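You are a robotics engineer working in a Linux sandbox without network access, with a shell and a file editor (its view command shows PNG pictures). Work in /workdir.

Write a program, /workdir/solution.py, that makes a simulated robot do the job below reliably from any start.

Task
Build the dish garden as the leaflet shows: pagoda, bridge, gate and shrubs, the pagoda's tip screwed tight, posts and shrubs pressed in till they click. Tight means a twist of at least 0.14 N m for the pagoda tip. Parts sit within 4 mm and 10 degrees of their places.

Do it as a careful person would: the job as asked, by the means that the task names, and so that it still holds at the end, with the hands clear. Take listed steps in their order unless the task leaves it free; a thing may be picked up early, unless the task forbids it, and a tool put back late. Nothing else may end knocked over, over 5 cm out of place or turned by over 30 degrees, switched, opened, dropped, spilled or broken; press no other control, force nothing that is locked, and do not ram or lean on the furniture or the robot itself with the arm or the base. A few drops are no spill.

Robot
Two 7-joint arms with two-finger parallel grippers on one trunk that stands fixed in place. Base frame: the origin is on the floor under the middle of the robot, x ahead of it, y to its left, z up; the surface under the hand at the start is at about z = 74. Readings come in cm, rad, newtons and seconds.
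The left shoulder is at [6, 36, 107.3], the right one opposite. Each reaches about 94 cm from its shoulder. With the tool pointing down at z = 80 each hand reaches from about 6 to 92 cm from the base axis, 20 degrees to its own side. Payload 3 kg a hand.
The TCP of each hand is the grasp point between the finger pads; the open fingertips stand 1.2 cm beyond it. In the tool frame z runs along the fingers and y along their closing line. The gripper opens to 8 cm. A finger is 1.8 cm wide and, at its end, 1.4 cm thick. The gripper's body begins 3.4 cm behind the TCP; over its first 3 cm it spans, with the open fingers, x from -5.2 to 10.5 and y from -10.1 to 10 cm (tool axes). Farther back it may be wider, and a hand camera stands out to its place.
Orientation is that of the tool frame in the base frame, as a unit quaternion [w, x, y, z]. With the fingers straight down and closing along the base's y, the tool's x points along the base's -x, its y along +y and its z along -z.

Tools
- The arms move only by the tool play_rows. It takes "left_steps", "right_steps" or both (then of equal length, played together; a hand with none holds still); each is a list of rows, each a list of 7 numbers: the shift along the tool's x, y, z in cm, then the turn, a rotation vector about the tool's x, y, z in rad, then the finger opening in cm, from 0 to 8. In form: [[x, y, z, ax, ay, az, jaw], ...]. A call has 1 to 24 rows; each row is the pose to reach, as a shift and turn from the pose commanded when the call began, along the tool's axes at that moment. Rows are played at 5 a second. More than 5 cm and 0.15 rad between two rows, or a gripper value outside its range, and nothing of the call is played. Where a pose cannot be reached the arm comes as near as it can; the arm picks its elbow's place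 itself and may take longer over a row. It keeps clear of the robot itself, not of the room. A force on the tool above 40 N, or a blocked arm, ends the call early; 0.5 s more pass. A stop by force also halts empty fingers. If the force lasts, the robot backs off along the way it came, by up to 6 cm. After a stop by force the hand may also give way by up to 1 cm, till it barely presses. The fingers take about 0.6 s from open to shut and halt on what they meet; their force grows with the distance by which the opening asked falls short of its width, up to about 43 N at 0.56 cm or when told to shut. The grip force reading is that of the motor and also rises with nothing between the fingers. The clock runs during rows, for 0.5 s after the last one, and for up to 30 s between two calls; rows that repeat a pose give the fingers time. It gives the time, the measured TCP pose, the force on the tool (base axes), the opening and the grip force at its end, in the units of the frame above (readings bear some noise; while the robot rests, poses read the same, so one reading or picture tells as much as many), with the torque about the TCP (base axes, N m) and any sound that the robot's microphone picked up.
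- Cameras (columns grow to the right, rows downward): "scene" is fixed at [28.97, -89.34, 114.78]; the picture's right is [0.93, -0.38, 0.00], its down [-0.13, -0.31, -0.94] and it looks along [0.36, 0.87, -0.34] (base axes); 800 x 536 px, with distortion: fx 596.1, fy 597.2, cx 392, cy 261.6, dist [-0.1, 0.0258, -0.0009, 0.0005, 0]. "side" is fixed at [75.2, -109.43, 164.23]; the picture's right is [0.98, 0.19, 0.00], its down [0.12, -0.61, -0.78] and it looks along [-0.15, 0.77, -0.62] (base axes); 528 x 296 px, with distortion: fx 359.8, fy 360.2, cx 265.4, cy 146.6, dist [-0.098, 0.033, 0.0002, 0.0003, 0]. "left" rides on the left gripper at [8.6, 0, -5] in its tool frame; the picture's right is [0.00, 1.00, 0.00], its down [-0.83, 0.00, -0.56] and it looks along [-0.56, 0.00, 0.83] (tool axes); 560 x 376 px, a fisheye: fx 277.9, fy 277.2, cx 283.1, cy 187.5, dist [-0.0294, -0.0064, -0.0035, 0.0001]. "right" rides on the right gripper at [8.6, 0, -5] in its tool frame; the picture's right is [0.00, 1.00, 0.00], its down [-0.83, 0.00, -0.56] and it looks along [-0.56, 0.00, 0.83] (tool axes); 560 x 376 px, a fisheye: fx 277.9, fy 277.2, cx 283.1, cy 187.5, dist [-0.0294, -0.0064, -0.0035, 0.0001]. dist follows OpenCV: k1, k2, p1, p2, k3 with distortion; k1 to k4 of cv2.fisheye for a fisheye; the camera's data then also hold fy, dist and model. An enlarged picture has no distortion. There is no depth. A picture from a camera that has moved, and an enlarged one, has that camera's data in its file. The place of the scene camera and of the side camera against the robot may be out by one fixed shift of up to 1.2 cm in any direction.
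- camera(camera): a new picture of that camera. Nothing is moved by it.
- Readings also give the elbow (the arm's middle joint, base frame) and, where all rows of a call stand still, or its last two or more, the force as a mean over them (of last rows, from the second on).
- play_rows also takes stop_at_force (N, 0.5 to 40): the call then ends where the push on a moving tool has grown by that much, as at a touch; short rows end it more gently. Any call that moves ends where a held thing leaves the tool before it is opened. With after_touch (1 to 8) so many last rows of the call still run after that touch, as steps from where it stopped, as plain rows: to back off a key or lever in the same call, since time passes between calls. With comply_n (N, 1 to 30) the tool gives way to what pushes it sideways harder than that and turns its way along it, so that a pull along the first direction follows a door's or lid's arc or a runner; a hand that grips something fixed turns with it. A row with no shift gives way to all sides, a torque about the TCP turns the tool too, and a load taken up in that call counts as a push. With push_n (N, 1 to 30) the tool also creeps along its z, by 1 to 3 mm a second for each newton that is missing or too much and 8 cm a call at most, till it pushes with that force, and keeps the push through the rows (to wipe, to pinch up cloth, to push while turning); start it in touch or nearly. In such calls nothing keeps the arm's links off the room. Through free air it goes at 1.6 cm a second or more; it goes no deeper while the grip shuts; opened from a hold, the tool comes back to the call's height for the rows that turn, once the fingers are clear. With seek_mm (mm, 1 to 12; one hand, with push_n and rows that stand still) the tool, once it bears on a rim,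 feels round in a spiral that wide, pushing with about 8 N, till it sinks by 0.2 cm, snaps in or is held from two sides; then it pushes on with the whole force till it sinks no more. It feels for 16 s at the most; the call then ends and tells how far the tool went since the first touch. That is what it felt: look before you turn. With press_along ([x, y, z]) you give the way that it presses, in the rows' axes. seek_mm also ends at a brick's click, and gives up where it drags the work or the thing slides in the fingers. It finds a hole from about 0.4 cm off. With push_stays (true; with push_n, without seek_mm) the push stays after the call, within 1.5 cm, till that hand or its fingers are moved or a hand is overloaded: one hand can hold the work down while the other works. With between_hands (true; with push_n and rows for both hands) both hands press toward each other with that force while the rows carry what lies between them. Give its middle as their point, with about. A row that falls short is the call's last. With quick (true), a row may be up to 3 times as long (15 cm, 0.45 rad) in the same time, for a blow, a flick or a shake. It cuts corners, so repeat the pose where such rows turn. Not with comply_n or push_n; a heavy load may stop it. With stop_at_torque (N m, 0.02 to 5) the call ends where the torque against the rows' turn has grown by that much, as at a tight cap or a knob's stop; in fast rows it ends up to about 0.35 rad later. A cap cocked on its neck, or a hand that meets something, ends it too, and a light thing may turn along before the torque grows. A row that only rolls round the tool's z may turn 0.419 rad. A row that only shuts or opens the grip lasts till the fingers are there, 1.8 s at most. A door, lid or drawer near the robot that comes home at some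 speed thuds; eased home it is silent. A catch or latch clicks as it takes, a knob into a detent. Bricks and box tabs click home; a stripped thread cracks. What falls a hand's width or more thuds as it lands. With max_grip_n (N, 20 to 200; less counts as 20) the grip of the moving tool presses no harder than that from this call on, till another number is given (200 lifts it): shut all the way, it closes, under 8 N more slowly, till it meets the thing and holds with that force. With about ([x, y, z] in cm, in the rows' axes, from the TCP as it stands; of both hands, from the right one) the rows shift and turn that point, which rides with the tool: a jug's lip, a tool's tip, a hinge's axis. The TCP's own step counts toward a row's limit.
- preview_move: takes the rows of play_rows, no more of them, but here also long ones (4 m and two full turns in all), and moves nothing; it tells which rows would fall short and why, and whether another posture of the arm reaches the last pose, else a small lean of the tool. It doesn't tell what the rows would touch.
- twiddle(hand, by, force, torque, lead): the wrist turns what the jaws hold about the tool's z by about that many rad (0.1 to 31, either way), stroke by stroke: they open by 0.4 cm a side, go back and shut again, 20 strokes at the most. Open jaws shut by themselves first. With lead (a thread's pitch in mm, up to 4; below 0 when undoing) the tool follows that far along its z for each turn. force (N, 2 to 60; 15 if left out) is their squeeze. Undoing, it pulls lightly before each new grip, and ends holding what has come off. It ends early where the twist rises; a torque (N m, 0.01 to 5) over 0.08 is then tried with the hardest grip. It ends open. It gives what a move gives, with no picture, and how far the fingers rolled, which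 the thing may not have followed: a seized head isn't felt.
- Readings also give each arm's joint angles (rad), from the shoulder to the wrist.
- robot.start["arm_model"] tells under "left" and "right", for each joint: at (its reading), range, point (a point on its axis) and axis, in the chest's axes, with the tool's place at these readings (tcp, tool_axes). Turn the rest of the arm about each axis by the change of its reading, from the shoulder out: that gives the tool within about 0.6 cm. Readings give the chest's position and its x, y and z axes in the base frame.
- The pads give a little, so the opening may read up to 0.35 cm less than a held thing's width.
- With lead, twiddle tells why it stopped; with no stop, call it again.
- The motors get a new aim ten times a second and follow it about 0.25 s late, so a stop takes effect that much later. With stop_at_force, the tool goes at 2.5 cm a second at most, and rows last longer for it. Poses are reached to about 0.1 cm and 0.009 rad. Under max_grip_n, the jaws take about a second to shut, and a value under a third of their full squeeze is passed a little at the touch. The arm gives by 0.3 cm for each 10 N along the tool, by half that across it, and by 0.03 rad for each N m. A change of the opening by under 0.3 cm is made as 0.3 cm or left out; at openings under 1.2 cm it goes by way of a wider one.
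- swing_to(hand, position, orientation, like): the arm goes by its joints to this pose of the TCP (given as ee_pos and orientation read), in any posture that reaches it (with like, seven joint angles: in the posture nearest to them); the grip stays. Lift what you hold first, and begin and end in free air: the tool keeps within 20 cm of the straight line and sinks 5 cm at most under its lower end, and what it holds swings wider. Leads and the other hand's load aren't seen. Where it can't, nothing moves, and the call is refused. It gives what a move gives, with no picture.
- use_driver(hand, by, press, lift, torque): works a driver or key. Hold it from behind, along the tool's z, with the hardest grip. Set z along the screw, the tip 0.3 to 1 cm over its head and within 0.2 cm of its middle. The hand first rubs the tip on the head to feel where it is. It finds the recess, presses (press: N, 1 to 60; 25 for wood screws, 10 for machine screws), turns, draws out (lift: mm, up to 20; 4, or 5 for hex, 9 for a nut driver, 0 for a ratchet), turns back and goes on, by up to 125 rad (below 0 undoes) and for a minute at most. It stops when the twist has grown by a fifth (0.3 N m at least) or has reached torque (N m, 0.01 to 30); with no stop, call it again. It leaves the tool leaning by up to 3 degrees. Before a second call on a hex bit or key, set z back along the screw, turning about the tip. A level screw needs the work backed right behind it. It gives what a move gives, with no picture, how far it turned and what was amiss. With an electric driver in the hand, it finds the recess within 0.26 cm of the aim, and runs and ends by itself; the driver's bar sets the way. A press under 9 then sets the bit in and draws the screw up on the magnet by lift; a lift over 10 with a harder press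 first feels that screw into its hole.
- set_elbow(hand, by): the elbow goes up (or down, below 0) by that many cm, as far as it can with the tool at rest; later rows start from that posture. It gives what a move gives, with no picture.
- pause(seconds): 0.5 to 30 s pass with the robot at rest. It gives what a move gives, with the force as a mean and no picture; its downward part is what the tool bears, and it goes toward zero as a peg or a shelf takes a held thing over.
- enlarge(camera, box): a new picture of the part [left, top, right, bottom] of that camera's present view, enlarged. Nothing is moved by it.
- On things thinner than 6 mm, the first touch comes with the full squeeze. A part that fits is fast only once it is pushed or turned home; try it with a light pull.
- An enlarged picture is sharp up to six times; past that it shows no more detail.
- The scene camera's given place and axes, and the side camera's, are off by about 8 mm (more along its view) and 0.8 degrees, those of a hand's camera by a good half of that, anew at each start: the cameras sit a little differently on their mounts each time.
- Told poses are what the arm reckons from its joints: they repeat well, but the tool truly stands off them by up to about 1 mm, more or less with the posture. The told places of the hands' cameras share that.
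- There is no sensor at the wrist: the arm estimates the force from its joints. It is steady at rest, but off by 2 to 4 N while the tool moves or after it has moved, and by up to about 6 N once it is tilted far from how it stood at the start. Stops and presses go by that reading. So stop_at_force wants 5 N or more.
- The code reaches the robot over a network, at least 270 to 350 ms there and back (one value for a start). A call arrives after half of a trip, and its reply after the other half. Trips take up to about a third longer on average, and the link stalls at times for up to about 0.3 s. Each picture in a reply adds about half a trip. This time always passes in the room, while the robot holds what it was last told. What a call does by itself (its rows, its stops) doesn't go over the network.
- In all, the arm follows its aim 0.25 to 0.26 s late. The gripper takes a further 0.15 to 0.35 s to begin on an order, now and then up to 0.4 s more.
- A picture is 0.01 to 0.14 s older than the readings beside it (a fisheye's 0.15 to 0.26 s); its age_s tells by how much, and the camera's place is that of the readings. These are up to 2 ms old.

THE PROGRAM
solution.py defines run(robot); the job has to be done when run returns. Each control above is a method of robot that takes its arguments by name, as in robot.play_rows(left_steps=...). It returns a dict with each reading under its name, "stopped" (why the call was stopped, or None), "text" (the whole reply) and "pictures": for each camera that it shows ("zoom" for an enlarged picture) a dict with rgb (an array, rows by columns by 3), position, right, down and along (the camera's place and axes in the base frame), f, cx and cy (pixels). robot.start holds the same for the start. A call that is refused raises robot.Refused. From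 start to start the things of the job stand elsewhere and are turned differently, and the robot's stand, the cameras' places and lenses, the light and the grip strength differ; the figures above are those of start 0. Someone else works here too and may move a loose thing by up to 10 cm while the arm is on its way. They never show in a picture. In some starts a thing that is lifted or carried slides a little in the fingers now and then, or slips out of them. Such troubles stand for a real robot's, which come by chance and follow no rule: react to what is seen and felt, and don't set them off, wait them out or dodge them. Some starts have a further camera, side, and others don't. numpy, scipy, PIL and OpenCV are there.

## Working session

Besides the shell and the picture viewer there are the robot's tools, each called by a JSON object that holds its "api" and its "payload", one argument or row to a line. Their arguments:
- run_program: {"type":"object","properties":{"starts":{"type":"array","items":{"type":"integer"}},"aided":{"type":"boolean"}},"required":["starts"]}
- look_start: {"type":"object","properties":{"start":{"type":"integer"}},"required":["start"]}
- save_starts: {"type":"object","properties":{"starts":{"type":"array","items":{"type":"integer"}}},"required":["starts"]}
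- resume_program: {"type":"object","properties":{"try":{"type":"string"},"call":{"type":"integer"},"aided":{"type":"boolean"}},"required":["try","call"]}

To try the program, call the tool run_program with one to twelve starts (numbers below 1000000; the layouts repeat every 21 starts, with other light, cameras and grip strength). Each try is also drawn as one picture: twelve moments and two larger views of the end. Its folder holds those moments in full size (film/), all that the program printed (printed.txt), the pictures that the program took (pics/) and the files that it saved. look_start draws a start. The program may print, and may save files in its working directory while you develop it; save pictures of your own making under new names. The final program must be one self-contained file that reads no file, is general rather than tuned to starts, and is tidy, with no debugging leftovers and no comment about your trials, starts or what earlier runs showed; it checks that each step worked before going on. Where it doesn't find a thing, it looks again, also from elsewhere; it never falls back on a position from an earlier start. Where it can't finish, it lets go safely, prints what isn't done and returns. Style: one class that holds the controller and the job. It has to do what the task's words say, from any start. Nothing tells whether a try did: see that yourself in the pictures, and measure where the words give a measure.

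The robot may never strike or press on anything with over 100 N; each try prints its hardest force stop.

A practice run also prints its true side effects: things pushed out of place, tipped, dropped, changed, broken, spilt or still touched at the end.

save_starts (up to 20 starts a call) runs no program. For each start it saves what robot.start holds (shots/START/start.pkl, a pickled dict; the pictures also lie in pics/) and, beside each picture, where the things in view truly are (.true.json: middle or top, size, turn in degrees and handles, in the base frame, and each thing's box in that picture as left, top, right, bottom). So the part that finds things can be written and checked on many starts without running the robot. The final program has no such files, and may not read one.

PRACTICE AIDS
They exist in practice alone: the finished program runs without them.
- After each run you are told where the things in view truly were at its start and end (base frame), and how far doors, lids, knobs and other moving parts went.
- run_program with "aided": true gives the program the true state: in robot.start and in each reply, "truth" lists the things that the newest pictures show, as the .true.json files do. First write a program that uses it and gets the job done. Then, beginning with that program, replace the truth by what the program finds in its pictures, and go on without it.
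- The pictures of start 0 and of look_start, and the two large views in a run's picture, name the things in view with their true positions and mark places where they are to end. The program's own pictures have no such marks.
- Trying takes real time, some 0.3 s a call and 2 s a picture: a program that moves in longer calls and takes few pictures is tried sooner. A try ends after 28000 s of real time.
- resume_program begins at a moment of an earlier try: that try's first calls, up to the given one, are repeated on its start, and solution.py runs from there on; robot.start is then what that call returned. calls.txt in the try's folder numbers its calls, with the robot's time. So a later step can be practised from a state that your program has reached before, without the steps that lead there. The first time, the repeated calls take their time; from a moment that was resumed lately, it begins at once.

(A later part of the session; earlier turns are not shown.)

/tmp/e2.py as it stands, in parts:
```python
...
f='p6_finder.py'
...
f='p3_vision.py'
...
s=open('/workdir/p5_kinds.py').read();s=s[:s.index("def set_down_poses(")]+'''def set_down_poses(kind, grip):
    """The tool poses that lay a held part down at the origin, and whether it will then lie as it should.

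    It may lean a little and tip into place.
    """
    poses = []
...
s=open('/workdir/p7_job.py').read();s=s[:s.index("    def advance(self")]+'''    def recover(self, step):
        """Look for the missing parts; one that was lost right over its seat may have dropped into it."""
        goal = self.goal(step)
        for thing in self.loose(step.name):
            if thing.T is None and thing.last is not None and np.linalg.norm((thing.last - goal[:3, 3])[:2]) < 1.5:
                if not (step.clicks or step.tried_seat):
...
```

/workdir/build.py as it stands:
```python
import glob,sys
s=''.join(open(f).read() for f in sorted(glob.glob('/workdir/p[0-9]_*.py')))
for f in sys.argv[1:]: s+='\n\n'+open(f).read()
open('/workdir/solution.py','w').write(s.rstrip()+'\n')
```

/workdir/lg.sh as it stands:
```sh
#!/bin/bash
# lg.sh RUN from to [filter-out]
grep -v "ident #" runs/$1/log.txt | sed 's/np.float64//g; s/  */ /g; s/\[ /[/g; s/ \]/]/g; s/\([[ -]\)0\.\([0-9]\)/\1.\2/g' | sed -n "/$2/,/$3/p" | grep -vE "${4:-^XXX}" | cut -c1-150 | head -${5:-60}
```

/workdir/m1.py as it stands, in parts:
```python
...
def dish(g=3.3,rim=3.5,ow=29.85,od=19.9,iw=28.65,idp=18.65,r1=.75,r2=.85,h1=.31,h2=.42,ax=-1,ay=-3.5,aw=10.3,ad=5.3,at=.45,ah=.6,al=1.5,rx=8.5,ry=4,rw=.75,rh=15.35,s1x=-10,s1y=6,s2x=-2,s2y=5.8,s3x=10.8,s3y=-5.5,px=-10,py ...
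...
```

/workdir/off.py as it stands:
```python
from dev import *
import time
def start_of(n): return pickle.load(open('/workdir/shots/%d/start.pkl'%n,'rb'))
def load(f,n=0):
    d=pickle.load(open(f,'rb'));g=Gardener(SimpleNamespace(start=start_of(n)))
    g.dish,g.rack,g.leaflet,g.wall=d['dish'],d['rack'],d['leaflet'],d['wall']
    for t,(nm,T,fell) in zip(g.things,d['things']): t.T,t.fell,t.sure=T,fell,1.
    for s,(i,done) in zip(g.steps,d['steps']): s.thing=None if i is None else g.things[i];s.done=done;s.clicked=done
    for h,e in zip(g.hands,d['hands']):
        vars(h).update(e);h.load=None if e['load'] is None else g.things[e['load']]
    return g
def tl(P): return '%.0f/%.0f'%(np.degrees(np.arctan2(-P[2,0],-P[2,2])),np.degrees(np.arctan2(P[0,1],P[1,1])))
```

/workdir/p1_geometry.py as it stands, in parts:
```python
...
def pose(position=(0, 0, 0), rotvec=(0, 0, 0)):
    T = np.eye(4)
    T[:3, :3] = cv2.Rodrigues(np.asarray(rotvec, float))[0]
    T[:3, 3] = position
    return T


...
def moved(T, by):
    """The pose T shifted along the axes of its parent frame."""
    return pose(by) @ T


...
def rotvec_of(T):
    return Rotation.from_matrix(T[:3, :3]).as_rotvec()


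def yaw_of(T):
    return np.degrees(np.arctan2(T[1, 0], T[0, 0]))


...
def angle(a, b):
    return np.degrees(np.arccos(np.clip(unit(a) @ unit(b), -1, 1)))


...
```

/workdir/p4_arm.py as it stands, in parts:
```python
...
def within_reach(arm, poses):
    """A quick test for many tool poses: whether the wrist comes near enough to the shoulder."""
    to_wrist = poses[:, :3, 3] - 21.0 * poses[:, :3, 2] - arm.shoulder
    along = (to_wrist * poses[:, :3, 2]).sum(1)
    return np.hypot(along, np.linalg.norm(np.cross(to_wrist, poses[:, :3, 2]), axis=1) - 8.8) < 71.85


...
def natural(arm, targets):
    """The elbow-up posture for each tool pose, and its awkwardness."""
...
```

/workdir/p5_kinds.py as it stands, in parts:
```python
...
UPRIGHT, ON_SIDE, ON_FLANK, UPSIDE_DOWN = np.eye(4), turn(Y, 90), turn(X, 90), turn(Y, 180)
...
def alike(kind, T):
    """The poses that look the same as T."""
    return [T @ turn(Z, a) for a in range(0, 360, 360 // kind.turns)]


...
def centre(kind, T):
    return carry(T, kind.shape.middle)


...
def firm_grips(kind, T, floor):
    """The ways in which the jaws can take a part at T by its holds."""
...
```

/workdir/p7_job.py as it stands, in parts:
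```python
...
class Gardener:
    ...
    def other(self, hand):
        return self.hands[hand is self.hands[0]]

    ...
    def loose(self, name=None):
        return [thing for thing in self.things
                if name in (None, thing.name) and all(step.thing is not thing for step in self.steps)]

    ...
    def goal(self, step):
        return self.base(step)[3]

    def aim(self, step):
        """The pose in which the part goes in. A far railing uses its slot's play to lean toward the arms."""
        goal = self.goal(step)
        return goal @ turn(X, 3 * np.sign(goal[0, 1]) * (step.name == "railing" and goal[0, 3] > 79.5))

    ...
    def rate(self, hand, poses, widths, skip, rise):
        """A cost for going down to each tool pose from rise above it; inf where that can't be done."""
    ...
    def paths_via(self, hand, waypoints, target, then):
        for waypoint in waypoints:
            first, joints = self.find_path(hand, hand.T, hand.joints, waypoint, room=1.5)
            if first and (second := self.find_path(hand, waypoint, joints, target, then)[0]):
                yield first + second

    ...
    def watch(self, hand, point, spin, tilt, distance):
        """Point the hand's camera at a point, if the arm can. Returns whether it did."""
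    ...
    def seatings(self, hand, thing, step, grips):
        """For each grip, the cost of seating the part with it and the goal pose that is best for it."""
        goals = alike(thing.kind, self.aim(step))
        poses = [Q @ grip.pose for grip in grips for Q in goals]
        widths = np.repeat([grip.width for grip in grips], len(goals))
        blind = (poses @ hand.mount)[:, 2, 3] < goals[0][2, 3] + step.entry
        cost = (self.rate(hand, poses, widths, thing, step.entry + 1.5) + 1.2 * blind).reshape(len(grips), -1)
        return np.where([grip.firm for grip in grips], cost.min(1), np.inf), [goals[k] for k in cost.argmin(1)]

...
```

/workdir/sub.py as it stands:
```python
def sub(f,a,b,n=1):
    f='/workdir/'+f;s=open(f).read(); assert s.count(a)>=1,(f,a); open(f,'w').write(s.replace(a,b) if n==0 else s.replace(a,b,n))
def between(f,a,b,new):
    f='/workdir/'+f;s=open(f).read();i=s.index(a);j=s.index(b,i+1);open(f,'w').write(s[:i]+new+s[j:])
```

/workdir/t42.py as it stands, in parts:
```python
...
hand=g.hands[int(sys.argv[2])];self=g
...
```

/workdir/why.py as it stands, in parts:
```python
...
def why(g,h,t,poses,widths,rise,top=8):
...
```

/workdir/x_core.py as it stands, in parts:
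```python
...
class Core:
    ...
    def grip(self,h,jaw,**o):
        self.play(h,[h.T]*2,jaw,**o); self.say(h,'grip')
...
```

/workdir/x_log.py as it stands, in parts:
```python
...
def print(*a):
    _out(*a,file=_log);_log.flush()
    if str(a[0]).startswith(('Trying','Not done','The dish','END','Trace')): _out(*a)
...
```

```bash
cd /workdir && cat > t75.py <<'E'
from why import *
g=load('runs/062_start221/s0338_adv.pk',11);s=next(s for s in g.steps if not s.done)
t=[t for t in g.loose('railing')][0];print(centre(t.kind,t.T),g.goal(s)[:3,3],g.leaflet[:2,3])
G=firm_grips(t.kind,UPRIGHT,-9)
for h in g.hands:
    c,goals=g.seatings(h,t,s,G)
    for k in np.argsort(c)[:7]:
        if np.isfinite(c[k]):
            P=goals[k]@G[k].pose;j,a=natural(h.arm,[P,moved(P,Z*3)])
            print(h.name,'%.2f +%.2f'%(c[k],G[k].cost),tl(P),np.round(P[:3,3],1),'j4',np.round(j[:,3],2),np.round(a,2))
    Ps=[Q@q.pose for Q in alike(t.kind,g.aim(s)) for q in G if q.width<1]
    why(g,h,t,Ps,[.5]*len(Ps),3,5)
E
python3 t75.py | cut -c1-170; sed -n '/^def grips_across/,/^def firm_grips/p' p5_kinds.py; grep -n '"railing"' p5_kinds.py
```

```text
[ 73.717 -29.982  76.08 ] [81.658 -1.387 78.191] [90.361 -7.809]
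left 1.18 +0.22 15/82 [81.2  0.4 81.4] j4 [0.74 0.79] [0.23 0.13]
left 1.18 +0.38 15/82 [81.2  0.4 81.4] j4 [0.74 0.79] [0.23 0.13]
   l 15/82 w0.5 body 0.27 (part 1 vs [71.  7. 89.]) fing 0.32 arm 0.96 post 0.2 miss 0.00 j [ 0.4  1.3  0.1  0.7  0.1  1.  -1.1]
   l 15/82 w0.5 body 0.27 (part 1 vs [71.  7. 89.]) fing 0.32 arm 0.96 post 0.2 miss 0.00 j [ 0.4  1.3  0.1  0.7  0.1  1.  -1.1]
   l 28/82 w0.5 body 1.11 (part 0 vs [78. -2. 81.]) fing 0.00 arm -1.09 post 0.4 miss 0.00 j [ 0.3  1.3  0.2  0.7  0.3  0.9 -1.2]
   l 28/82 w0.5 body 1.11 (part 0 vs [78. -2. 81.]) fing 0.00 arm -1.09 post 0.4 miss 0.00 j [ 0.3  1.3  0.2  0.7  0.3  0.9 -1.2]
   l -28/-98 w0.5 body 1.11 (part 0 vs [78. -2. 81.]) fing 0.00 arm -1.09 post 1.0 miss 0.00 j [0.3 1.3 0.2 0.7 0.3 0.9 1.9]
right 0.52 +0.22 15/-98 [81.7 -3.2 81.4] j4 [0.58 0.66] [0.55 0.39]
right 0.52 +0.38 15/-98 [81.7 -3.2 81.4] j4 [0.58 0.66] [0.55 0.39]
right 0.52 +0.38 -15/82 [81.7 -3.2 81.4] j4 [0.58 0.66] [0.56 0.4 ]
right 0.52 +0.22 -15/82 [81.7 -3.2 81.4] j4 [0.58 0.66] [0.56 0.4 ]
right 3.94 +0.29 28/-98 [81.7 -3.2 81.4] j4 [0.72 0.78] [0.32 0.2 ]
right 3.94 +0.44 28/-98 [81.7 -3.2 81.4] j4 [0.72 0.78] [0.32 0.2 ]
right 3.94 +0.44 -28/82 [81.7 -3.2 81.4] j4 [0.72 0.78] [0.32 0.21]
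   r 28/-98 w0.5 body 1.47 (part 0 vs [78. -2. 81.]) fing 0.00 arm 3.00 post 0.3 miss 0.00 j [ 0.2  1.3  0.2  0.7  0.3  1.  -1.6]
   r 28/-98 w0.5 body 1.47 (part 0 vs [78. -2. 81.]) fing 0.00 arm 3.00 post 0.3 miss 0.00 j [ 0.2  1.3  0.2  0.7  0.3  1.  -1.6]
   r -28/82 w0.5 body 1.47 (part 0 vs [78. -2. 81.]) fing 0.00 arm 3.00 post 0.3 miss 0.00 j [0.2 1.3 0.2 0.7 0.3 1.  1.5]
   r -28/82 w0.5 body 1.47 (part 0 vs [78. -2. 81.]) fing 0.00 arm 3.00 post 0.3 miss 0.00 j [0.2 1.3 0.2 0.7 0.3 1.  1.5]
   r 28/-98 w0.5 body 1.11 (part 0 vs [78. -2. 81.]) fing 0.00 arm 3.00 post 0.5 miss 0.00 j [ 0.3  1.3  0.2  0.6  0.3  1.1 -1.6]
def grips_across(kind, T, floor, closing, width, point, cost):
    """Grips that close along one line on a part at T, from both sides and with every tilt."""
    grips = []
    for side, tilt in itertools.product((-1, 1), TILTS):
        P = pose(point)
        across = unit(np.cross(side * closing, -Z))
        P[:3, :3] = np.c_[across, side * closing, np.cross(across, side * closing)] @ turn(Y, -tilt)[:3, :3]
        P[2, 3] = max(P[2, 3], floor + 0.1 + fingertip_drop(P, width))
        grips.append(make_grip(inv(T) @ P, width, cost + 0.005 * abs(tilt)))
    poses = [grip.pose for grip in grips]
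    fingers = clearance(poses, finger_boxes(width + 0.5), kind.boxes, 0.2)
    return [g for g, a, b in zip(grips, fingers, clearance(poses, body_boxes(), kind.boxes, 0.3))
            if a > 0 and b > 0.1 and between_pads(kind, g.pose)]


def firm_grips(kind, T, floor):
60:    "railing": make_kind(railing_shapes(), "red", [box(8.1, 0.5, 1.6, 4.0), box(4.6, 0.5, 0, 1.6)], 2,
73:RACK_PLACES = ([("railing", shift(x, -0.65, 2.0)) for x in (5.5, -5.5)]
96:    steps += [("railing", shift(BRIDGE[0], BRIDGE[1] + y, LAWN + 0.9), 1.5) for y in (1.7, -1.7)]
```

```bash
cd /workdir && cat > t76.py <<'E'
from off import *
import re
def spare(arm,poses):
    w=poses[:,:3,3]-21.0*poses[:,:3,2]-arm.shoulder;al=(w*poses[:,:3,2]).sum(1)
    return 71.85-np.hypot(al,np.linalg.norm(np.cross(w,poses[:,:3,2]),axis=1)-8.8)
best={}
for d in sorted(glob.glob('runs/0[4-6]*_start*')):
    n=int(d.split('start')[1]);fs=sorted(glob.glob(d+'/s0*_adv.pk'))
    if len(fs)>35: best[n%21]=(n,fs)
for L in sorted(best):
    n,fs=best[L];g=load(fs[-1],L);out=[]
    for t in g.things: t.T=None
    for s,t in zip(g.steps,g.things):
        s.thing=None
    for s,t in zip(g.steps,g.things):
        G=firm_grips(t.kind,UPRIGHT,-9);rows=[]
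        if g.goal(s)[0,3]>77.5 or abs(g.goal(s)[1,3])>100:
          for h in g.hands:
            c,goals=g.seatings(h,t,s,G);c=c+[q.cost for q in G];k=c.argmin()
            rows.append((c[k],h.name[0],spare(h.arm,(goals[k]@G[k].pose)[None])[0]))
          if min(rows)[2]<.8 or min(rows)[0]>2: out.append('%s %s'%(s.name,' '.join('%s%.1f(%.1f)'%(b,a,c) for a,b,c in rows)))
        t.T=g.goal(s);s.thing=t
    print(L,np.round(g.dish[:2,3]),'%.0f'%yaw_of(g.dish),'; '.join(out))
E
timeout 570 python3 t76.py
```

```text
0 [69. -2.] -91 
1 [69. -3.] -90 
2 [71.  2.] -90 
3 [60.  1.] 178 
4 [68.  4.] -83 
5 [ 72. -10.] -88 
6 [71. -1.] -89 
7 [73.  4.] -91 
8 [72.  6.] -88 
9 [71.  2.] -96 
10 [73. -1.] -92 
11 [76. -1.] 98 deck linf(-2.7) r0.5(0.4); railing l1.4(0.7) r0.8(0.1)
12 [69. -5.] -92 
13 [66. -6.] -91 
14 [72. -9.] -92 
15 [72. -5.] -94 
16 [72.  8.] -87 
17 [ 71. -12.] -91 
18 [71.  4.] -88 
19 [72.  1.] -91 
20 [72.  3.] -90 
```

```bash
cd /workdir && awk 'length>125{print FILENAME":"FNR": "$0}' p[0-9]_*.py; grep -n "within_reach" p[0-9]_*.py; grep -n -i -E "start [0-9]|trial|debug|earlier run|layout|truth|TODO|open\(|pickle" solution.py; grep -n "#" solution.py | grep -v -- "-----" | cut -c1-150
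```

```text
p5_kinds.py:239:         if abs(P[2, 1]) < (0.14 if grip.firm else 0.5) and -78 < tilt < 62 and all(angle(P[:3, 2], other[:3, 2]) > 8 for other in poses):
p7_job.py:236:             low = self.paths_via(hand, [pose((*spot, z), rotvec_of(target)) for spot in spots for z in (83, 87)], target, then)
p7_job.py:295:         """Take the hand out of the way of the other's work poses, to where it best adds to that one's view of a part at T."""
p7_job.py:420:                 if any(self.watch(hand, middle, hand.side * spin, tilt + 4 * more, distance + more) for more in (0, 3, 6, 9)):
p4_arm.py:44:def within_reach(arm, poses):
p5_kinds.py:219:    for P in inv(T) @ poses[within_reach(arm, poses)][:4000]:
18:# The dish in its own frame: x runs toward the pagoda's end, y away from the name plate.
105:# A shape is a list of edges (two ends, the normals of the two faces beside it, and whether it
106:# shows only as an outline) with a list of convex solids (face planes) that hide what is behind.
614:# A box is a pose, three half sizes and a margin that is added all round.
1649:            for uv in blobs(view, "dark", 0.25, 2.0, within):  # of an overturned plinth, only the hole stands out
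```

```bash
cd /workdir && sed -n 416,423p p7_job.py && python3 - <<'E'
from sub import *
sub('p5_kinds.py','''        if abs(P[2, 1]) < (0.14 if grip.firm else 0.5) and -78 < tilt < 62 and all(angle(P[:3, 2], other[:3, 2]) > 8 for other in poses):
''','''        level = abs(P[2, 1]) < (0.14 if grip.firm else 0.5)
        if level and -78 < tilt < 62 and all(angle(P[:3, 2], other[:3, 2]) > 8 for other in poses):
''')
sub('p7_job.py','''            low = self.paths_via(hand, [pose((*spot, z), rotvec_of(target)) for spot in spots for z in (83, 87)], target, then)
''','''            waypoints = [pose((*spot, z), rotvec_of(target)) for spot in spots for z in (83, 87)]
            low = self.paths_via(hand, waypoints, target, then)
''')
sub('p7_job.py','''"""Take the hand out of the way of the other's work poses, to where it best adds to that one's view of a part at T."""''',
'''"""Take the hand clear of the other's work poses, to where it best adds to that one's view of a part at T."""''')
sub('p7_job.py','''                if any(self.watch(hand, middle, hand.side * spin, tilt + 4 * more, distance + more) for more in (0, 3, 6, 9)):
''','''                if any(self.watch(hand, middle, hand.side * spin, tilt + 4 * more, distance + more)
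                       for more in (0, 3, 6, 9)):
''')
sub('p4_arm.py','def within_reach(arm, poses):','def within_reach(arm, poses, spare=0.0):')
sub('p4_arm.py','- 8.8) < 71.85','- 8.8) < 71.85 - spare')
sub('p7_job.py','''        cost = (self.rate(hand, poses, widths, thing, step.entry + 1.5) + 1.2 * blind).reshape(len(grips), -1)
''','''        stretched = ~within_reach(hand.arm, np.array(poses), 0.3)
        cost = self.rate(hand, poses, widths, thing, step.entry + 1.5) + 1.2 * blind + 1.2 * stretched
        cost = cost.reshape(len(grips), -1)
''')
E
python3 t75.py | grep -E "^(left|right)" | head -5; python3 build.py x_log.py
```

```text
    def calibrate_cameras(self):
        middle, views = carry(self.dish, Z * LAWN), []
        for hand in self.hands:
            for spin, tilt, distance in ((0, -20, 31), (50, -20, 32), (-85, -10, 33), (-30, 15, 44)):
                if any(self.watch(hand, middle, hand.side * spin, tilt + 4 * more, distance + more) for more in (0, 3, 6, 9)):
                    views.append(self.zoom(hand, middle, 17))
        sightings = [sight_dish(view, self.dish) for view in views]
        clear = [(view, T) for view, (T, share) in zip(views, sightings) if share > 0.85]
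left 1.18 +0.22 15/82 [81.2  0.4 81.4] j4 [0.74 0.79] [0.23 0.13]
left 1.18 +0.38 15/82 [81.2  0.4 81.4] j4 [0.74 0.79] [0.23 0.13]
right 1.72 +0.22 15/-98 [81.7 -3.2 81.4] j4 [0.58 0.66] [0.55 0.39]
right 1.72 +0.38 15/-98 [81.7 -3.2 81.4] j4 [0.58 0.66] [0.55 0.39]
right 1.72 +0.38 -15/82 [81.7 -3.2 81.4] j4 [0.58 0.66] [0.56 0.4 ]
```

{"api": "run_program", "payload": {
  "starts": [221,263,284,305,326,347],
  "aided": true
}}

```text
start 221: the program ran to its end; ended at 1423 s after 532 calls; force stops 0; side effects: none; picture: runs/064_start221/film.png
truly, at the start (base frame, cm): garden dish middle [76.4, -1.1, 82.4], turned 98.0 degrees; pagoda plinth middle [54.9, -43.4, 75.7], turned -153.0 degrees; large roof middle [83.6, -23.9, 75.0], turned -177.0 degrees; large storey middle [80.0, -33.1, 74.9], turned -90.0 degrees; medium roof middle [71.7, -22.4, 74.9], turned -129.0 degrees; small storey middle [64.8, -21.8, 74.8], turned 8.0 degrees; small roof middle [90.1, -34.8, 74.8], turned 37.0 degrees; bridge railing middle [87.8, 33.6, 78.0], turned -91.0 degrees; bridge railing middle [87.7, 22.6, 78.0], turned -91.0 degrees; bridge deck middle [51.7, -22.9, 75.2], turned -130.0 degrees; gate lintel middle [50.1, -10.9, 74.7], turned -42.0 degrees; pagoda tip middle [59.7, -5.0, 75.1], turned -139.0 degrees; gate post middle [80.8, 32.1, 79.2], turned 89.0 degrees; gate post middle [80.7, 26.1, 79.2], turned 89.0 degrees; green shrub middle [83.4, 39.5, 76.3], turned 170.0 degrees; red shrub middle [70.0, 33.7, 75.9], turned 169.0 degrees
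truly, at the end (base frame, cm): garden dish middle [76.4, -1.2, 82.4], turned 98.0 degrees; pagoda plinth middle [71.2, 6.7, 78.9], turned 98.0 degrees; large roof middle [71.2, 6.7, 81.6], turned -82.0 degrees; large storey middle [71.2, 6.7, 83.6], turned 98.0 degrees; medium roof middle [71.2, 6.7, 85.4], turned -172.0 degrees; small storey middle [71.2, 6.7, 87.2], turned -172.0 degrees; small roof middle [71.2, 6.7, 88.8], turned 97.0 degrees; bridge railing middle [78.1, -1.9, 80.2], turned 98.0 degrees; bridge railing middle [81.6, -1.3, 80.2], turned 98.0 degrees; bridge deck middle [79.9, -1.6, 78.4], turned 98.0 degrees; gate lintel middle [81.2, -10.5, 84.5], turned 98.0 degrees; pagoda tip middle [71.2, 6.7, 91.5], turned -124.0 degrees; gate post middle [84.3, -10.1, 80.5], turned 174.0 degrees; gate post middle [78.2, -11.0, 80.5], turned -40.0 degrees; green shrub middle [80.3, 10.3, 79.1], turned -7.0 degrees; red shrub middle [70.9, -3.9, 79.1], turned 113.0 degrees
The dish garden is built.
END t 1422.4 calls 532 real 1712

start 263: the program ran to its end; ended at 1424 s after 553 calls; force stops 0; side effects: none; picture: runs/064_start263/film.png
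truly, at the start (base frame, cm): garden dish middle [76.4, -1.1, 82.4], turned 98.0 degrees; pagoda plinth middle [55.0, -43.3, 75.7], turned -153.0 degrees; large roof middle [83.6, -23.9, 75.0], turned -177.0 degrees; large storey middle [80.1, -33.1, 74.9], turned -90.0 degrees; medium roof middle [71.7, -22.4, 74.9], turned -129.0 degrees; small storey middle [64.8, -21.8, 74.8], turned 8.0 degrees; small roof middle [90.2, -34.8, 74.8], turned 37.0 degrees; bridge railing middle [87.8, 33.6, 78.0], turned -91.0 degrees; bridge railing middle [87.7, 22.6, 78.0], turned -91.0 degrees; bridge deck middle [51.7, -22.9, 75.2], turned -130.0 degrees; gate lintel middle [50.1, -10.8, 74.7], turned -42.0 degrees; pagoda tip middle [59.7, -5.0, 75.1], turned -139.0 degrees; gate post middle [80.8, 32.2, 79.2], turned 89.0 degrees; gate post middle [80.7, 26.2, 79.2], turned 89.0 degrees; green shrub middle [83.4, 39.5, 76.3], turned 170.0 degrees; red shrub middle [70.0, 33.7, 75.9], turned 169.0 degrees
truly, at the end (base frame, cm): garden dish middle [76.4, -1.1, 82.4], turned 98.0 degrees; pagoda plinth middle [71.2, 6.7, 78.9], turned 98.0 degrees; large roof middle [71.3, 6.7, 81.6], turned -82.0 degrees; large storey middle [71.2, 6.8, 83.6], turned 98.0 degrees; medium roof middle [71.2, 6.8, 85.4], turned -172.0 degrees; small storey middle [71.2, 6.8, 87.2], turned -172.0 degrees; small roof middle [71.3, 6.7, 88.8], turned 98.0 degrees; bridge railing middle [78.3, -1.9, 80.2], turned -81.0 degrees; bridge railing middle [81.5, -1.4, 80.2], turned 98.0 degrees; bridge deck middle [80.0, -1.6, 78.4], turned 98.0 degrees; gate lintel middle [81.2, -10.6, 84.5], turned 98.0 degrees; pagoda tip middle [71.2, 6.7, 91.5], turned -128.0 degrees; gate post middle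 [84.3, -10.1, 80.5], turned -179.0 degrees; gate post middle [78.2, -11.0, 80.5], turned -39.0 degrees; green shrub middle [80.3, 10.4, 79.1], turned -7.0 degrees; red shrub middle [70.9, -3.9, 79.1], turned 113.0 degrees
The dish garden is built.
END t 1423.9 calls 553 real 1779

start 284: the program ran to its end; ended at 1373 s after 535 calls; force stops 0; side effects: none; picture: runs/064_start284/film.png
truly, at the start (base frame, cm): garden dish middle [76.4, -1.1, 82.4], turned 98.0 degrees; pagoda plinth middle [55.0, -43.3, 75.7], turned -153.0 degrees; large roof middle [83.6, -23.9, 75.0], turned -177.0 degrees; large storey middle [80.1, -33.1, 74.9], turned -90.0 degrees; medium roof middle [71.7, -22.4, 74.9], turned -129.0 degrees; small storey middle [64.8, -21.8, 74.8], turned 8.0 degrees; small roof middle [90.2, -34.8, 74.8], turned 37.0 degrees; bridge railing middle [87.8, 33.6, 78.0], turned -91.0 degrees; bridge railing middle [87.7, 22.6, 78.0], turned -91.0 degrees; bridge deck middle [51.7, -22.9, 75.2], turned -130.0 degrees; gate lintel middle [50.1, -10.8, 74.7], turned -42.0 degrees; pagoda tip middle [59.7, -5.0, 75.1], turned -139.0 degrees; gate post middle [80.8, 32.2, 79.2], turned 89.0 degrees; gate post middle [80.7, 26.2, 79.2], turned 89.0 degrees; green shrub middle [83.4, 39.5, 76.3], turned 170.0 degrees; red shrub middle [70.0, 33.7, 75.9], turned 169.0 degrees
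truly, at the end (base frame, cm): garden dish middle [76.4, -1.1, 82.4], turned 98.0 degrees; pagoda plinth middle [71.2, 6.8, 78.9], turned 99.0 degrees; large roof middle [71.2, 6.8, 81.6], turned -82.0 degrees; large storey middle [71.2, 6.8, 83.6], turned 98.0 degrees; medium roof middle [71.2, 6.8, 85.4], turned -172.0 degrees; small storey middle [71.2, 6.8, 87.2], turned -172.0 degrees; small roof middle [71.2, 6.7, 88.8], turned 98.0 degrees; bridge railing middle [81.5, -1.4, 80.2], turned -82.0 degrees; bridge railing middle [78.2, -1.9, 80.2], turned -82.0 degrees; bridge deck middle [79.9, -1.6, 78.4], turned 98.0 degrees; gate lintel middle [81.2, -10.6, 84.5], turned 98.0 degrees; pagoda tip middle [71.2, 6.7, 91.5], turned -133.0 degrees; gate post middle [84.3, -10.1, 80.5], turned 156.0 degrees; gate post middle [78.2, -11.0, 80.5], turned -37.0 degrees; green shrub middle [80.3, 10.4, 79.1], turned -7.0 degrees; red shrub middle [70.9, -3.9, 79.1], turned 114.0 degrees
Trying again: the deck does not sit well.
The dish garden is built.
END t 1372.6 calls 535 real 1687

start 305: the program ran to its end; ended at 1444 s after 531 calls; force stops 0; side effects: none; picture: runs/064_start305/film.png
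truly, at the start (base frame, cm): garden dish middle [76.4, -1.1, 82.4], turned 98.0 degrees; pagoda plinth middle [55.0, -43.3, 75.7], turned -153.0 degrees; large roof middle [83.6, -23.9, 75.0], turned -177.0 degrees; large storey middle [80.1, -33.1, 74.9], turned -90.0 degrees; medium roof middle [71.7, -22.4, 74.9], turned -129.0 degrees; small storey middle [64.8, -21.8, 74.8], turned 8.0 degrees; small roof middle [90.2, -34.8, 74.8], turned 37.0 degrees; bridge railing middle [87.8, 33.6, 78.0], turned -91.0 degrees; bridge railing middle [87.7, 22.6, 78.0], turned -91.0 degrees; bridge deck middle [51.7, -22.9, 75.2], turned -130.0 degrees; gate lintel middle [50.1, -10.8, 74.7], turned -42.0 degrees; pagoda tip middle [59.7, -5.0, 75.1], turned -139.0 degrees; gate post middle [80.8, 32.2, 79.2], turned 89.0 degrees; gate post middle [80.7, 26.2, 79.2], turned 89.0 degrees; green shrub middle [83.4, 39.5, 76.3], turned 170.0 degrees; red shrub middle [70.0, 33.7, 75.9], turned 169.0 degrees
truly, at the end (base frame, cm): garden dish middle [76.4, -1.1, 82.4], turned 98.0 degrees; pagoda plinth middle [71.2, 6.7, 78.9], turned 98.0 degrees; large roof middle [71.2, 6.8, 81.6], turned -82.0 degrees; large storey middle [71.3, 6.7, 83.6], turned 98.0 degrees; medium roof middle [71.3, 6.8, 85.4], turned -172.0 degrees; small storey middle [71.3, 6.8, 87.2], turned -172.0 degrees; small roof middle [71.2, 6.8, 88.8], turned 8.0 degrees; bridge railing middle [78.3, -2.0, 80.2], turned -82.0 degrees; bridge railing middle [81.6, -1.4, 80.2], turned 98.0 degrees; bridge deck middle [79.9, -1.7, 78.4], turned 98.0 degrees; gate lintel middle [81.3, -10.5, 84.5], turned 98.0 degrees; pagoda tip middle [71.2, 6.7, 91.5], turned -122.0 degrees; gate post middle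 [84.3, -10.1, 80.5], turned 162.0 degrees; gate post middle [78.2, -11.0, 80.5], turned -37.0 degrees; green shrub middle [80.3, 10.3, 79.1], turned -7.0 degrees; red shrub middle [70.9, -3.9, 79.1], turned 113.0 degrees
Trying again: the medium roof is no longer where it was.
Trying again: the green shrub was not caught.
The dish garden is built.
END t 1444.0 calls 531 real 1793

start 326: the program ran to its end; ended at 1339 s after 521 calls; force stops 0; side effects: none; picture: runs/064_start326/film.png
truly, at the start (base frame, cm): garden dish middle [76.4, -1.1, 82.4], turned 98.0 degrees; pagoda plinth middle [55.0, -43.3, 75.7], turned -153.0 degrees; large roof middle [83.6, -23.9, 75.0], turned -177.0 degrees; large storey middle [80.1, -33.1, 74.9], turned -90.0 degrees; medium roof middle [71.7, -22.4, 74.9], turned -129.0 degrees; small storey middle [64.8, -21.8, 74.8], turned 8.0 degrees; small roof middle [90.2, -34.8, 74.8], turned 37.0 degrees; bridge railing middle [87.8, 33.6, 78.0], turned -91.0 degrees; bridge railing middle [87.7, 22.6, 78.0], turned -91.0 degrees; bridge deck middle [51.7, -22.9, 75.2], turned -130.0 degrees; gate lintel middle [50.1, -10.8, 74.7], turned -42.0 degrees; pagoda tip middle [59.7, -5.0, 75.1], turned -139.0 degrees; gate post middle [80.8, 32.2, 79.2], turned 89.0 degrees; gate post middle [80.7, 26.2, 79.2], turned 89.0 degrees; green shrub middle [83.4, 39.5, 76.3], turned 170.0 degrees; red shrub middle [70.0, 33.7, 75.9], turned 169.0 degrees
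truly, at the end (base frame, cm): garden dish middle [76.4, -1.1, 82.4], turned 98.0 degrees; pagoda plinth middle [71.2, 6.7, 78.9], turned 98.0 degrees; large roof middle [71.2, 6.7, 81.6], turned -82.0 degrees; large storey middle [71.2, 6.7, 83.6], turned -82.0 degrees; medium roof middle [71.2, 6.8, 85.4], turned -171.0 degrees; small storey middle [71.2, 6.7, 87.2], turned -172.0 degrees; small roof middle [71.2, 6.7, 88.8], turned 98.0 degrees; bridge railing middle [78.2, -1.9, 80.2], turned -82.0 degrees; bridge railing middle [81.6, -1.4, 80.2], turned 98.0 degrees; bridge deck middle [79.9, -1.6, 78.4], turned 98.0 degrees; gate lintel middle [81.2, -10.5, 84.5], turned 98.0 degrees; pagoda tip middle [71.2, 6.7, 91.5], turned -121.0 degrees; gate post middle [84.3, -10.1, 80.5], turned 170.0 degrees; gate post middle [78.2, -11.0, 80.5], turned -36.0 degrees; green shrub middle [80.3, 10.4, 79.1], turned -7.0 degrees; red shrub middle [70.9, -3.9, 79.1], turned 113.0 degrees
Trying again: the large storey is no longer where it was.
The dish garden is built.
END t 1339.3 calls 521 real 1661

start 347: the program ran to its end; ended at 2409 s after 759 calls; force stops 0; side effects: none; picture: runs/064_start347/film.png
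truly, at the start (base frame, cm): garden dish middle [76.4, -1.1, 82.4], turned 98.0 degrees; pagoda plinth middle [55.0, -43.3, 75.7], turned -153.0 degrees; large roof middle [83.6, -23.9, 75.0], turned -177.0 degrees; large storey middle [80.1, -33.1, 74.9], turned -90.0 degrees; medium roof middle [71.7, -22.4, 74.9], turned -129.0 degrees; small storey middle [64.8, -21.8, 74.8], turned 8.0 degrees; small roof middle [90.2, -34.8, 74.8], turned 37.0 degrees; bridge railing middle [87.8, 33.6, 78.0], turned -91.0 degrees; bridge railing middle [87.7, 22.6, 78.0], turned -91.0 degrees; bridge deck middle [51.7, -22.9, 75.2], turned -130.0 degrees; gate lintel middle [50.1, -10.8, 74.7], turned -42.0 degrees; pagoda tip middle [59.7, -5.0, 75.1], turned -139.0 degrees; gate post middle [80.8, 32.2, 79.2], turned 89.0 degrees; gate post middle [80.7, 26.2, 79.2], turned 89.0 degrees; green shrub middle [83.4, 39.5, 76.3], turned 170.0 degrees; red shrub middle [70.0, 33.7, 75.9], turned 169.0 degrees
truly, at the end (base frame, cm): garden dish middle [76.3, -1.1, 82.4], turned 98.0 degrees; pagoda plinth middle [71.1, 6.7, 78.9], turned 98.0 degrees; large roof middle [71.2, 6.7, 81.6], turned -81.0 degrees; large storey middle [71.2, 6.7, 83.6], turned 98.0 degrees; medium roof middle [71.1, 6.8, 85.4], turned -172.0 degrees; small storey middle [71.2, 6.8, 87.2], turned -172.0 degrees; small roof middle [71.2, 6.7, 88.8], turned 8.0 degrees; bridge railing middle [73.0, -0.7, 77.4], turned -66.0 degrees; bridge railing middle [81.2, -1.4, 79.9], turned 135.0 degrees; bridge deck middle [80.0, -1.6, 78.4], turned 99.0 degrees; gate lintel middle [50.1, -10.8, 74.7], turned -42.0 degrees; pagoda tip middle [71.2, 6.7, 91.5], turned -130.0 degrees; gate post middle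 [84.3, -10.1, 80.5], turned 162.0 degrees; gate post middle [78.2, -11.0, 80.5], turned -40.0 degrees; green shrub middle [80.3, 10.4, 79.1], turned -7.0 degrees; red shrub middle [70.9, -3.9, 79.1], turned 113.0 degrees
Trying again: the green shrub shifted in the fingers.
Trying again: the green shrub has turned in the fingers.
Trying again: the green shrub may not lie as it was put down.
Trying again: the railing is not in its place.
Trying again: the railing is not in its place.
Trying again: the railing can't be found.
Trying again: the railing can't be found.
Trying again: the railing slipped out of the fingers.
Trying again: the railing needs another grip.
Trace debug abort at railing
END t 2408.3 calls 759 real 2832
```

```bash
cd /workdir
./lg.sh 064_start347 "== #.*railing" "debug abort" "confirm|reg " 95
```

```text
== #271 t715 railing plan 5.08 left w0.5 15/91 seat 15/83 1.8s
== #271 t715 railing plan 4.41 left w0.5 15/91 seat 15/83 2.3s
 TRUTH #278 bridge railing [87.5 33.6 78.] -91.0 7
 TRUTH #279 bridge railing [87.5 33.6 82.] -91.0 7
 held #280 True l .68 w .51 d(tool) [.25 -.1 -.13] [-.06 1.11 -.06]
 plan .91 left w0.5 15/91 seat 16/83 .0s
 TRUTH #281 bridge railing [78.3 -2.2 83.1] -83.0 1
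 held #283 True l .60 r .24 w .51 d(tool) [-.41 .08 .11] [.04 -.76 .07]
 held #289 True l .63 r .24 w .51 d(tool) [-.03 -.04 .06] [.02 -.03 .04]
 lower left .02 [.02 .03] calls 2 F [.2 .7 .2]
 TRUTH #294 bridge railing [78.4 -1.7 80.2] -82.0 0
 check #297 True ev .33 fill 1.00 1.00 [-.05 -.05 .06] 2.2
== #297 t776 railing plan 7.40 left w0.5 -0/-89 rest 0/-180 [63.8 21. 77.2] 1.6s
 TRUTH #303 bridge railing [87.3 22.6 78.] -91.0 7
 TRUTH #303 gate post [80.6 32.2 79.2] 89.0 0
 TRUTH #303 gate post [80.5 26.2 79.2] 89.0 0
 TRUTH #304 bridge railing [87.3 22.7 82.] -91.0 7
 held #305 True l .65 w .51 d(tool) [.08 .11 -.02] [.13 .43 .17]
 plan 3.42 left w0.5 -0/-89 rest 0/-180 [63.72 21.12 77.16] .9s
 TRUTH #306 bridge railing [73.5 19.3 80.7] 106.0 2
 TRUTH #307 bridge railing [62. 21.1 80.1] .0 1
 TRUTH #308 bridge railing [62. 21.1 76.7] .0 0
 TRUTH #310 bridge railing [62. 21.1 76.] .0 0
== #312 t820 railing plan 1.43 left w0.5 15/-180 seat 15/83 .3s
 held #319 True l .73 w .51 d(tool) [.07 -.05 -.21] [.09 3.34 -.06]
 plan 4.42 left w0.5 15/-180 rest 19/-180 [48.87 32.95 76.89] 1.5s
 TRUTH #320 bridge railing [47. 32.9 79.8] .0 4
 TRUTH #321 bridge railing [47. 32.9 76.6] .0 4
 TRUTH #323 bridge railing [47.1 33.4 76.] .0 15
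 TRUTH #324 bridge railing [47.1 34.4 74.2] .0 90
 reident railing .91 [46.87 34.44 74.23] tilt 90
== #325 t847 railing plan 10.38 left w4.1 -28/1 hand over 57/147 [52.66 1.51 94.81] 14.7s
 TRUTH #332 bridge railing [47.1 34.4 78.3] .0 90
 held #333 True l .56 w 3.89 d(tool) [-.02 -.03 .03] [-.03 .01 -.03]
 plan 9.68 left w3.9 -28/0 hand over 57/147 [52.67 1.54 94.85] 2.3s
 TRUTH #334 bridge railing [49.6 24.7 85.2] -86.0 92
 TRUTH #335 bridge railing [51.2 6.5 89.8] 131.0 51
 TRUTH #336 bridge railing [52.1 0. 93.8] 131.0 51
 held #340 True l .48 r .45 w 3.89 d(tool) [-.03 -.17 -.07] [.11 -.03 -.18]
 held #346 True r .43 w .51 d(tool) [.05 -.04 -.1] [.01 .94 -.12]
 plan 1.97 right w0.5 -65/54 seat -14/82 .0s
 TRUTH #349 bridge railing [81.6 -1.5 83.3] 98.0 3
 held #351 True r .52 l .29 w .51 d(tool) [-.09 -.06 -.16] [-.18 -.74 -.1]
 lower left .05 [-.04 -.03] calls 2 F [.3 1.6 -.7]
 TRUTH #358 bridge railing [78.2 -1.8 80.2] -83.0 4
 TRUTH #358 bridge railing [81.8 -1.4 80.2] 97.0 1
 check #361 True ev .30 fill 1.00 .93 [.08 -.02 -.14] 1.8
== #361 t956 red shrub plan 2.90 left w4.5 -42/-80 seat 48/-23 2.9s
 TRUTH #370 red shrub [70. 33.7 79.9] 170.0 90
 held #371 True l .82 w 3.98 d(tool) [-.06 .11 .09] [-.02 .1 .06]
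 plan 2.08 left w4.0 -42/-79 seat 48/-23 .0s
 TRUTH #372 red shrub [60. 21.9 81.6] 113.0 0
 TRUTH #373 red shrub [70.8 -3.9 81.7] 113.0 0
 held #375 True l .73 r .55 w 3.98 d(tool) [.14 -.09 -.02] [.07 -.45 -.04]
 lower left .18 [-.01 -.02] calls 2 F [-1.2 2.1 -.3]
 #381 l [70.88 -3.88 80.47] F [-1.1 1.6 -2.2] w 3.98 | | snap
 press True calls 2 [0. .01 -.13]
 TRUTH #382 red shrub [70.9 -3.9 79.1] 113.0 0
 check #385 True ev .56 fill .95 .96 [-.04 .02 .02] .8
== #385 t1026 green shrub plan 2.06 left w4.5 -53/138 seat 37/-8 .5s
== #385 t1026 green shrub plan 3.73 left w4.5 -15/-80 rest -4/0 [42.23 0. 75.89] 1.8s
 #393 l [49.52 14.14 79.98] F [-2.3 1.1 1.] w 3.39 | the held thing left the tool; the commanded pose | 
Trying again: the green shrub shifted in the fingers.
 plan .29 left w0.5 -53/138 seat 37/-8 .0s
 held #398 True l .32 r .06 w .51 d(tool) [-.58 -0. -1.98] [-.2 9.03 .13]
Trying again: the green shrub has turned in the fingers.
 plan 3.27 left w0.5 37/-8 rest -44/-0 [40.4 .01 75.59] 1.2s
 NEAR #404 left arm 3.0 body -.1 [40.45 -.01 76.88] release lay_down advance
 reident green shrub .31 [42.75 1.05 75.89] tilt 90
 LOSE #407 green shrub [41.05 -.01 75.89]
Trying again: the green shrub may not lie as it was put down.
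 find_parts #410 []
== #410 t1094 green shrub plan 1.02 right w4.5 -53/-1 seat 37/-128 .9s
== #410 t1094 green shrub plan 3.78 left w4.5 -15/-80 rest -4/0 [57.23 24. 75.89] 2.8s
 held #419 True r .82 w 4.0 d(tool) [.04 0. -.04] [-.07 -.02 .04]
 plan .10 right w4.0 -53/-1 seat 37/-128 .0s
 held #423 True r .58 l .81 w 4.0 d(tool) [-.13 -.01 -0.] [-.11 -.15 .11]
 lower left .17 [.02 .01] calls 2 F [-1.3 1.5 .9]
 #431 r [71.8 -11.86 80.24] F [4.2 3.7 -3.2] w 4.0 | | snap
 press True calls 3 [0. .02 -.17]
 check #435 True ev .46 fill .89 .96 [-.01 .01 .04] .5
== #435 t1162 green shrub plan 3.94 left w4.5 -15/-80 rest -4/0 [57.23 24. 75.89] 1.4s
 TRUTH #442 green shrub [83.3 39.6 80.3] 168.0 101
 held #443 True l .65 w 3.87 d(tool) [-.01 .12 -.14] [.03 -.87 .78]
 plan 3.31 left w3.9 -15/-78 rest -5/-1 [57.23 23.92 75.78] .8s
 TRUTH #444 green shrub [55.8 23.9 79.9] 91.0 91
 TRUTH #445 green shrub [55.9 23.9 76.8] 91.0 91
 TRUTH #447 green shrub [55.9 23.9 75.9] 90.0 90
== #449 t1201 green shrub plan 1.31 left w4.5 -53/-0 seat 37/97 .3s
 held #457 True l .80 w 4.0 d(tool) [-.07 .07 .1] [-.43 -.1 .35]
 plan .56 left w4.0 -53/-0 seat 37/97 .0s
 TRUTH #458 green shrub [79. 11. 84.9] -5.0 6
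 TRUTH #459 green shrub [80.2 10.5 81.7] -7.0 1
 held #461 True l .60 r .34 w 4.0 d(tool) [.11 -.03 -.1] [.39 -.48 -.33]
 lower left .16 [-.03 .02] calls 2 F [3. -.5 1.5]
```

```bash
cd /workdir && ./lg.sh 064_start347 "== #4[6-9].* post" "debug abort" "confirm|reg |held" 75
```

```text
== #471 t1255 post plan .37 left w1.5 -28/90 seat -28/-143 .4s
== #471 t1255 post plan .38 left w1.5 -28/-89 seat -28/-143 .4s
 TRUTH #478 gate post [80.5 26.2 83.3] 89.0 0
 plan .17 left w1.5 -28/90 seat -28/-144 .0s
 TRUTH #480 gate post [78.1 -5. 89.5] -20.0 12
 TRUTH #481 gate post [78.1 -11.1 83.3] -38.0 0
 lower left .17 [.02 .04] calls 2 F [.2 1.3 1.6]
 TRUTH #492 bridge railing [78.1 -2.1 80.7] -81.0 17
 TRUTH #492 bridge railing [80.1 -1.8 80.5] 97.0 62
 #493 l [78.32 -11.07 82.02] F [-6.8 4.7 3.9] w 1.47 | stop | snap
 press True calls 4 [.26 -.25 -.2]
 TRUTH #494 gate post [78.2 -11. 80.5] -40.0 0
 check #497 True ev .52 fill .98 .90 [.02 -.01 .03] .2
== #497 t1327 post plan 3.42 left w1.5 15/1 rest -50/60 [50.82 13.58 76.87] 2.4s
 TRUTH #504 gate post [80.6 32.2 83.3] 89.0 0
 plan 3.34 left w1.5 15/0 rest -50/60 [50.71 13.65 76.76] .8s
 TRUTH #506 gate post [49.9 15.1 80.1] 30.0 65
 TRUTH #507 gate post [50. 14.9 76.9] 30.0 65
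 TRUTH #509 gate post [50. 15. 74.8] 31.0 90
 reident post 1.00 [49.96 14.95 74.76] tilt 90
== #511 t1368 post plan 1.30 right w1.5 28/-121 seat -62/97 .4s
 TRUTH #518 gate post [49.9 15. 78.8] 31.0 90
 plan .54 right w1.3 28/-121 seat -62/97 .0s
 TRUTH #521 gate post [58.6 -8.3 80.1] -127.0 59
 TRUTH #522 gate post [77.4 -13.2 93.1] 163.0 0
 TRUTH #523 gate post [84.2 -10. 83.2] 163.0 0
 lower left .16 [.01 -.04] calls 2 F [-4.7 2. 1.]
 #532 r [84.16 -10.93 82.93] F [-.2 3.6 -4.1] w 1.34 | | snap
 press True calls 4 [-.01 .03 -.16]
 TRUTH #533 gate post [84.3 -10.1 80.5] 162.0 0
 check #536 True ev .53 fill .83 .96 [.02 -.02 -0.] .3
 check #538 True ev .53 fill .49 .55 [-.04 -.09 -.05] .2
 check #540 False ev .12 fill .86 .89 [0. -.08 -.05] 2.7
 withdraw right 1
 check #545 False ev .07 fill .97 .96 [-.08 -.17 .39] 11.3
 check #549 False ev .09 fill .85 .86 [0. .02 .03] 1.9
 withdraw right 1
 check #554 False ev .05 fill .99 .94 [-0. -.21 .31] 10.3
 LOSE #554 railing [78.27 -1.87 80.28]
Trying again: the railing is not in its place.
 check #556 False ev .07 fill .92 .98 [-.04 -.27 .37] 9.9
 #557 l [73.75 -7.25 92.12] F [-.6 .5 -.5] w .0 | | 
 UNWIND left [73.75 -7.25 92.12] [.92 1.2 -.73 .75 .43 1.31 1.37]
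 LAG #559 left [73.64 -7.12 99.51] 4.49 .0 [.8 1.15 -.55 .54 .24 1.48 1.42]
 #560 l [50. 28.02 108.02] F [-1.4 1.1 -1.2] w .0 | | 
 withdraw left 4
 check #564 False ev .08 fill .74 .97 [.18 -.63 .54] 16.3
 check #567 False ev .08 fill .90 .85 [-.1 .54 .58] 15.0
 withdraw left 1
 check #572 False ev .09 fill .00 .89 [.05 -.61 .42] 14.7
 LOSE #572 railing [78.2 -1.93 80.28]
Trying again: the railing is not in its place.
 withdraw right 1
 reident railing .00
 reident railing .00
 withdraw right 1
 find_parts #611 [('railing', False)]
Trying again: the railing can't be found.
 withdraw right 1
 withdraw left 1
calib 8 share .98 [76.32 -1.07 73.99] 98.04 [array([-.03, .26, -1.02, -.36, -.01, -.14]), array([-.36, .13, -.67, .28, -.48, -.24])]
survey t 1885.3 dish [76.32 -1.07 98.04] rack [88.33 28. -90.69] leaflet [90.35 -7.67 -90.32] wall 59.5
 reident railing .00
 reident railing .00
 find_parts #677 [('railing', False)]
Trying again: the railing can't be found.
 withdraw right 1
 withdraw left 1
calib 8 share .98 [76.31 -1.07 73.99] 97.99 [array([-.01, .25, -1.04, -.35, -.05, -.1]), array([-.32, .12, -.68, .28, -.53, -.21])]
survey t 2141.6 dish [76.31 -1.07 97.99] rack [88.33 28. -90.69] leaflet [90.33 -7.76 -90.26] wall 59.5
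 reident railing .00
 reident railing .00
 find_parts #733 [('railing', (0.56))]
== #733 t2243 railing plan 13.37 left w6.0 -20/-146 rest 26/-171 [51.83 6.87 78.02] ROUGH 7.3s
 TRUTH #740 bridge railing [78.3 .6 81.2] -79.0 18
```

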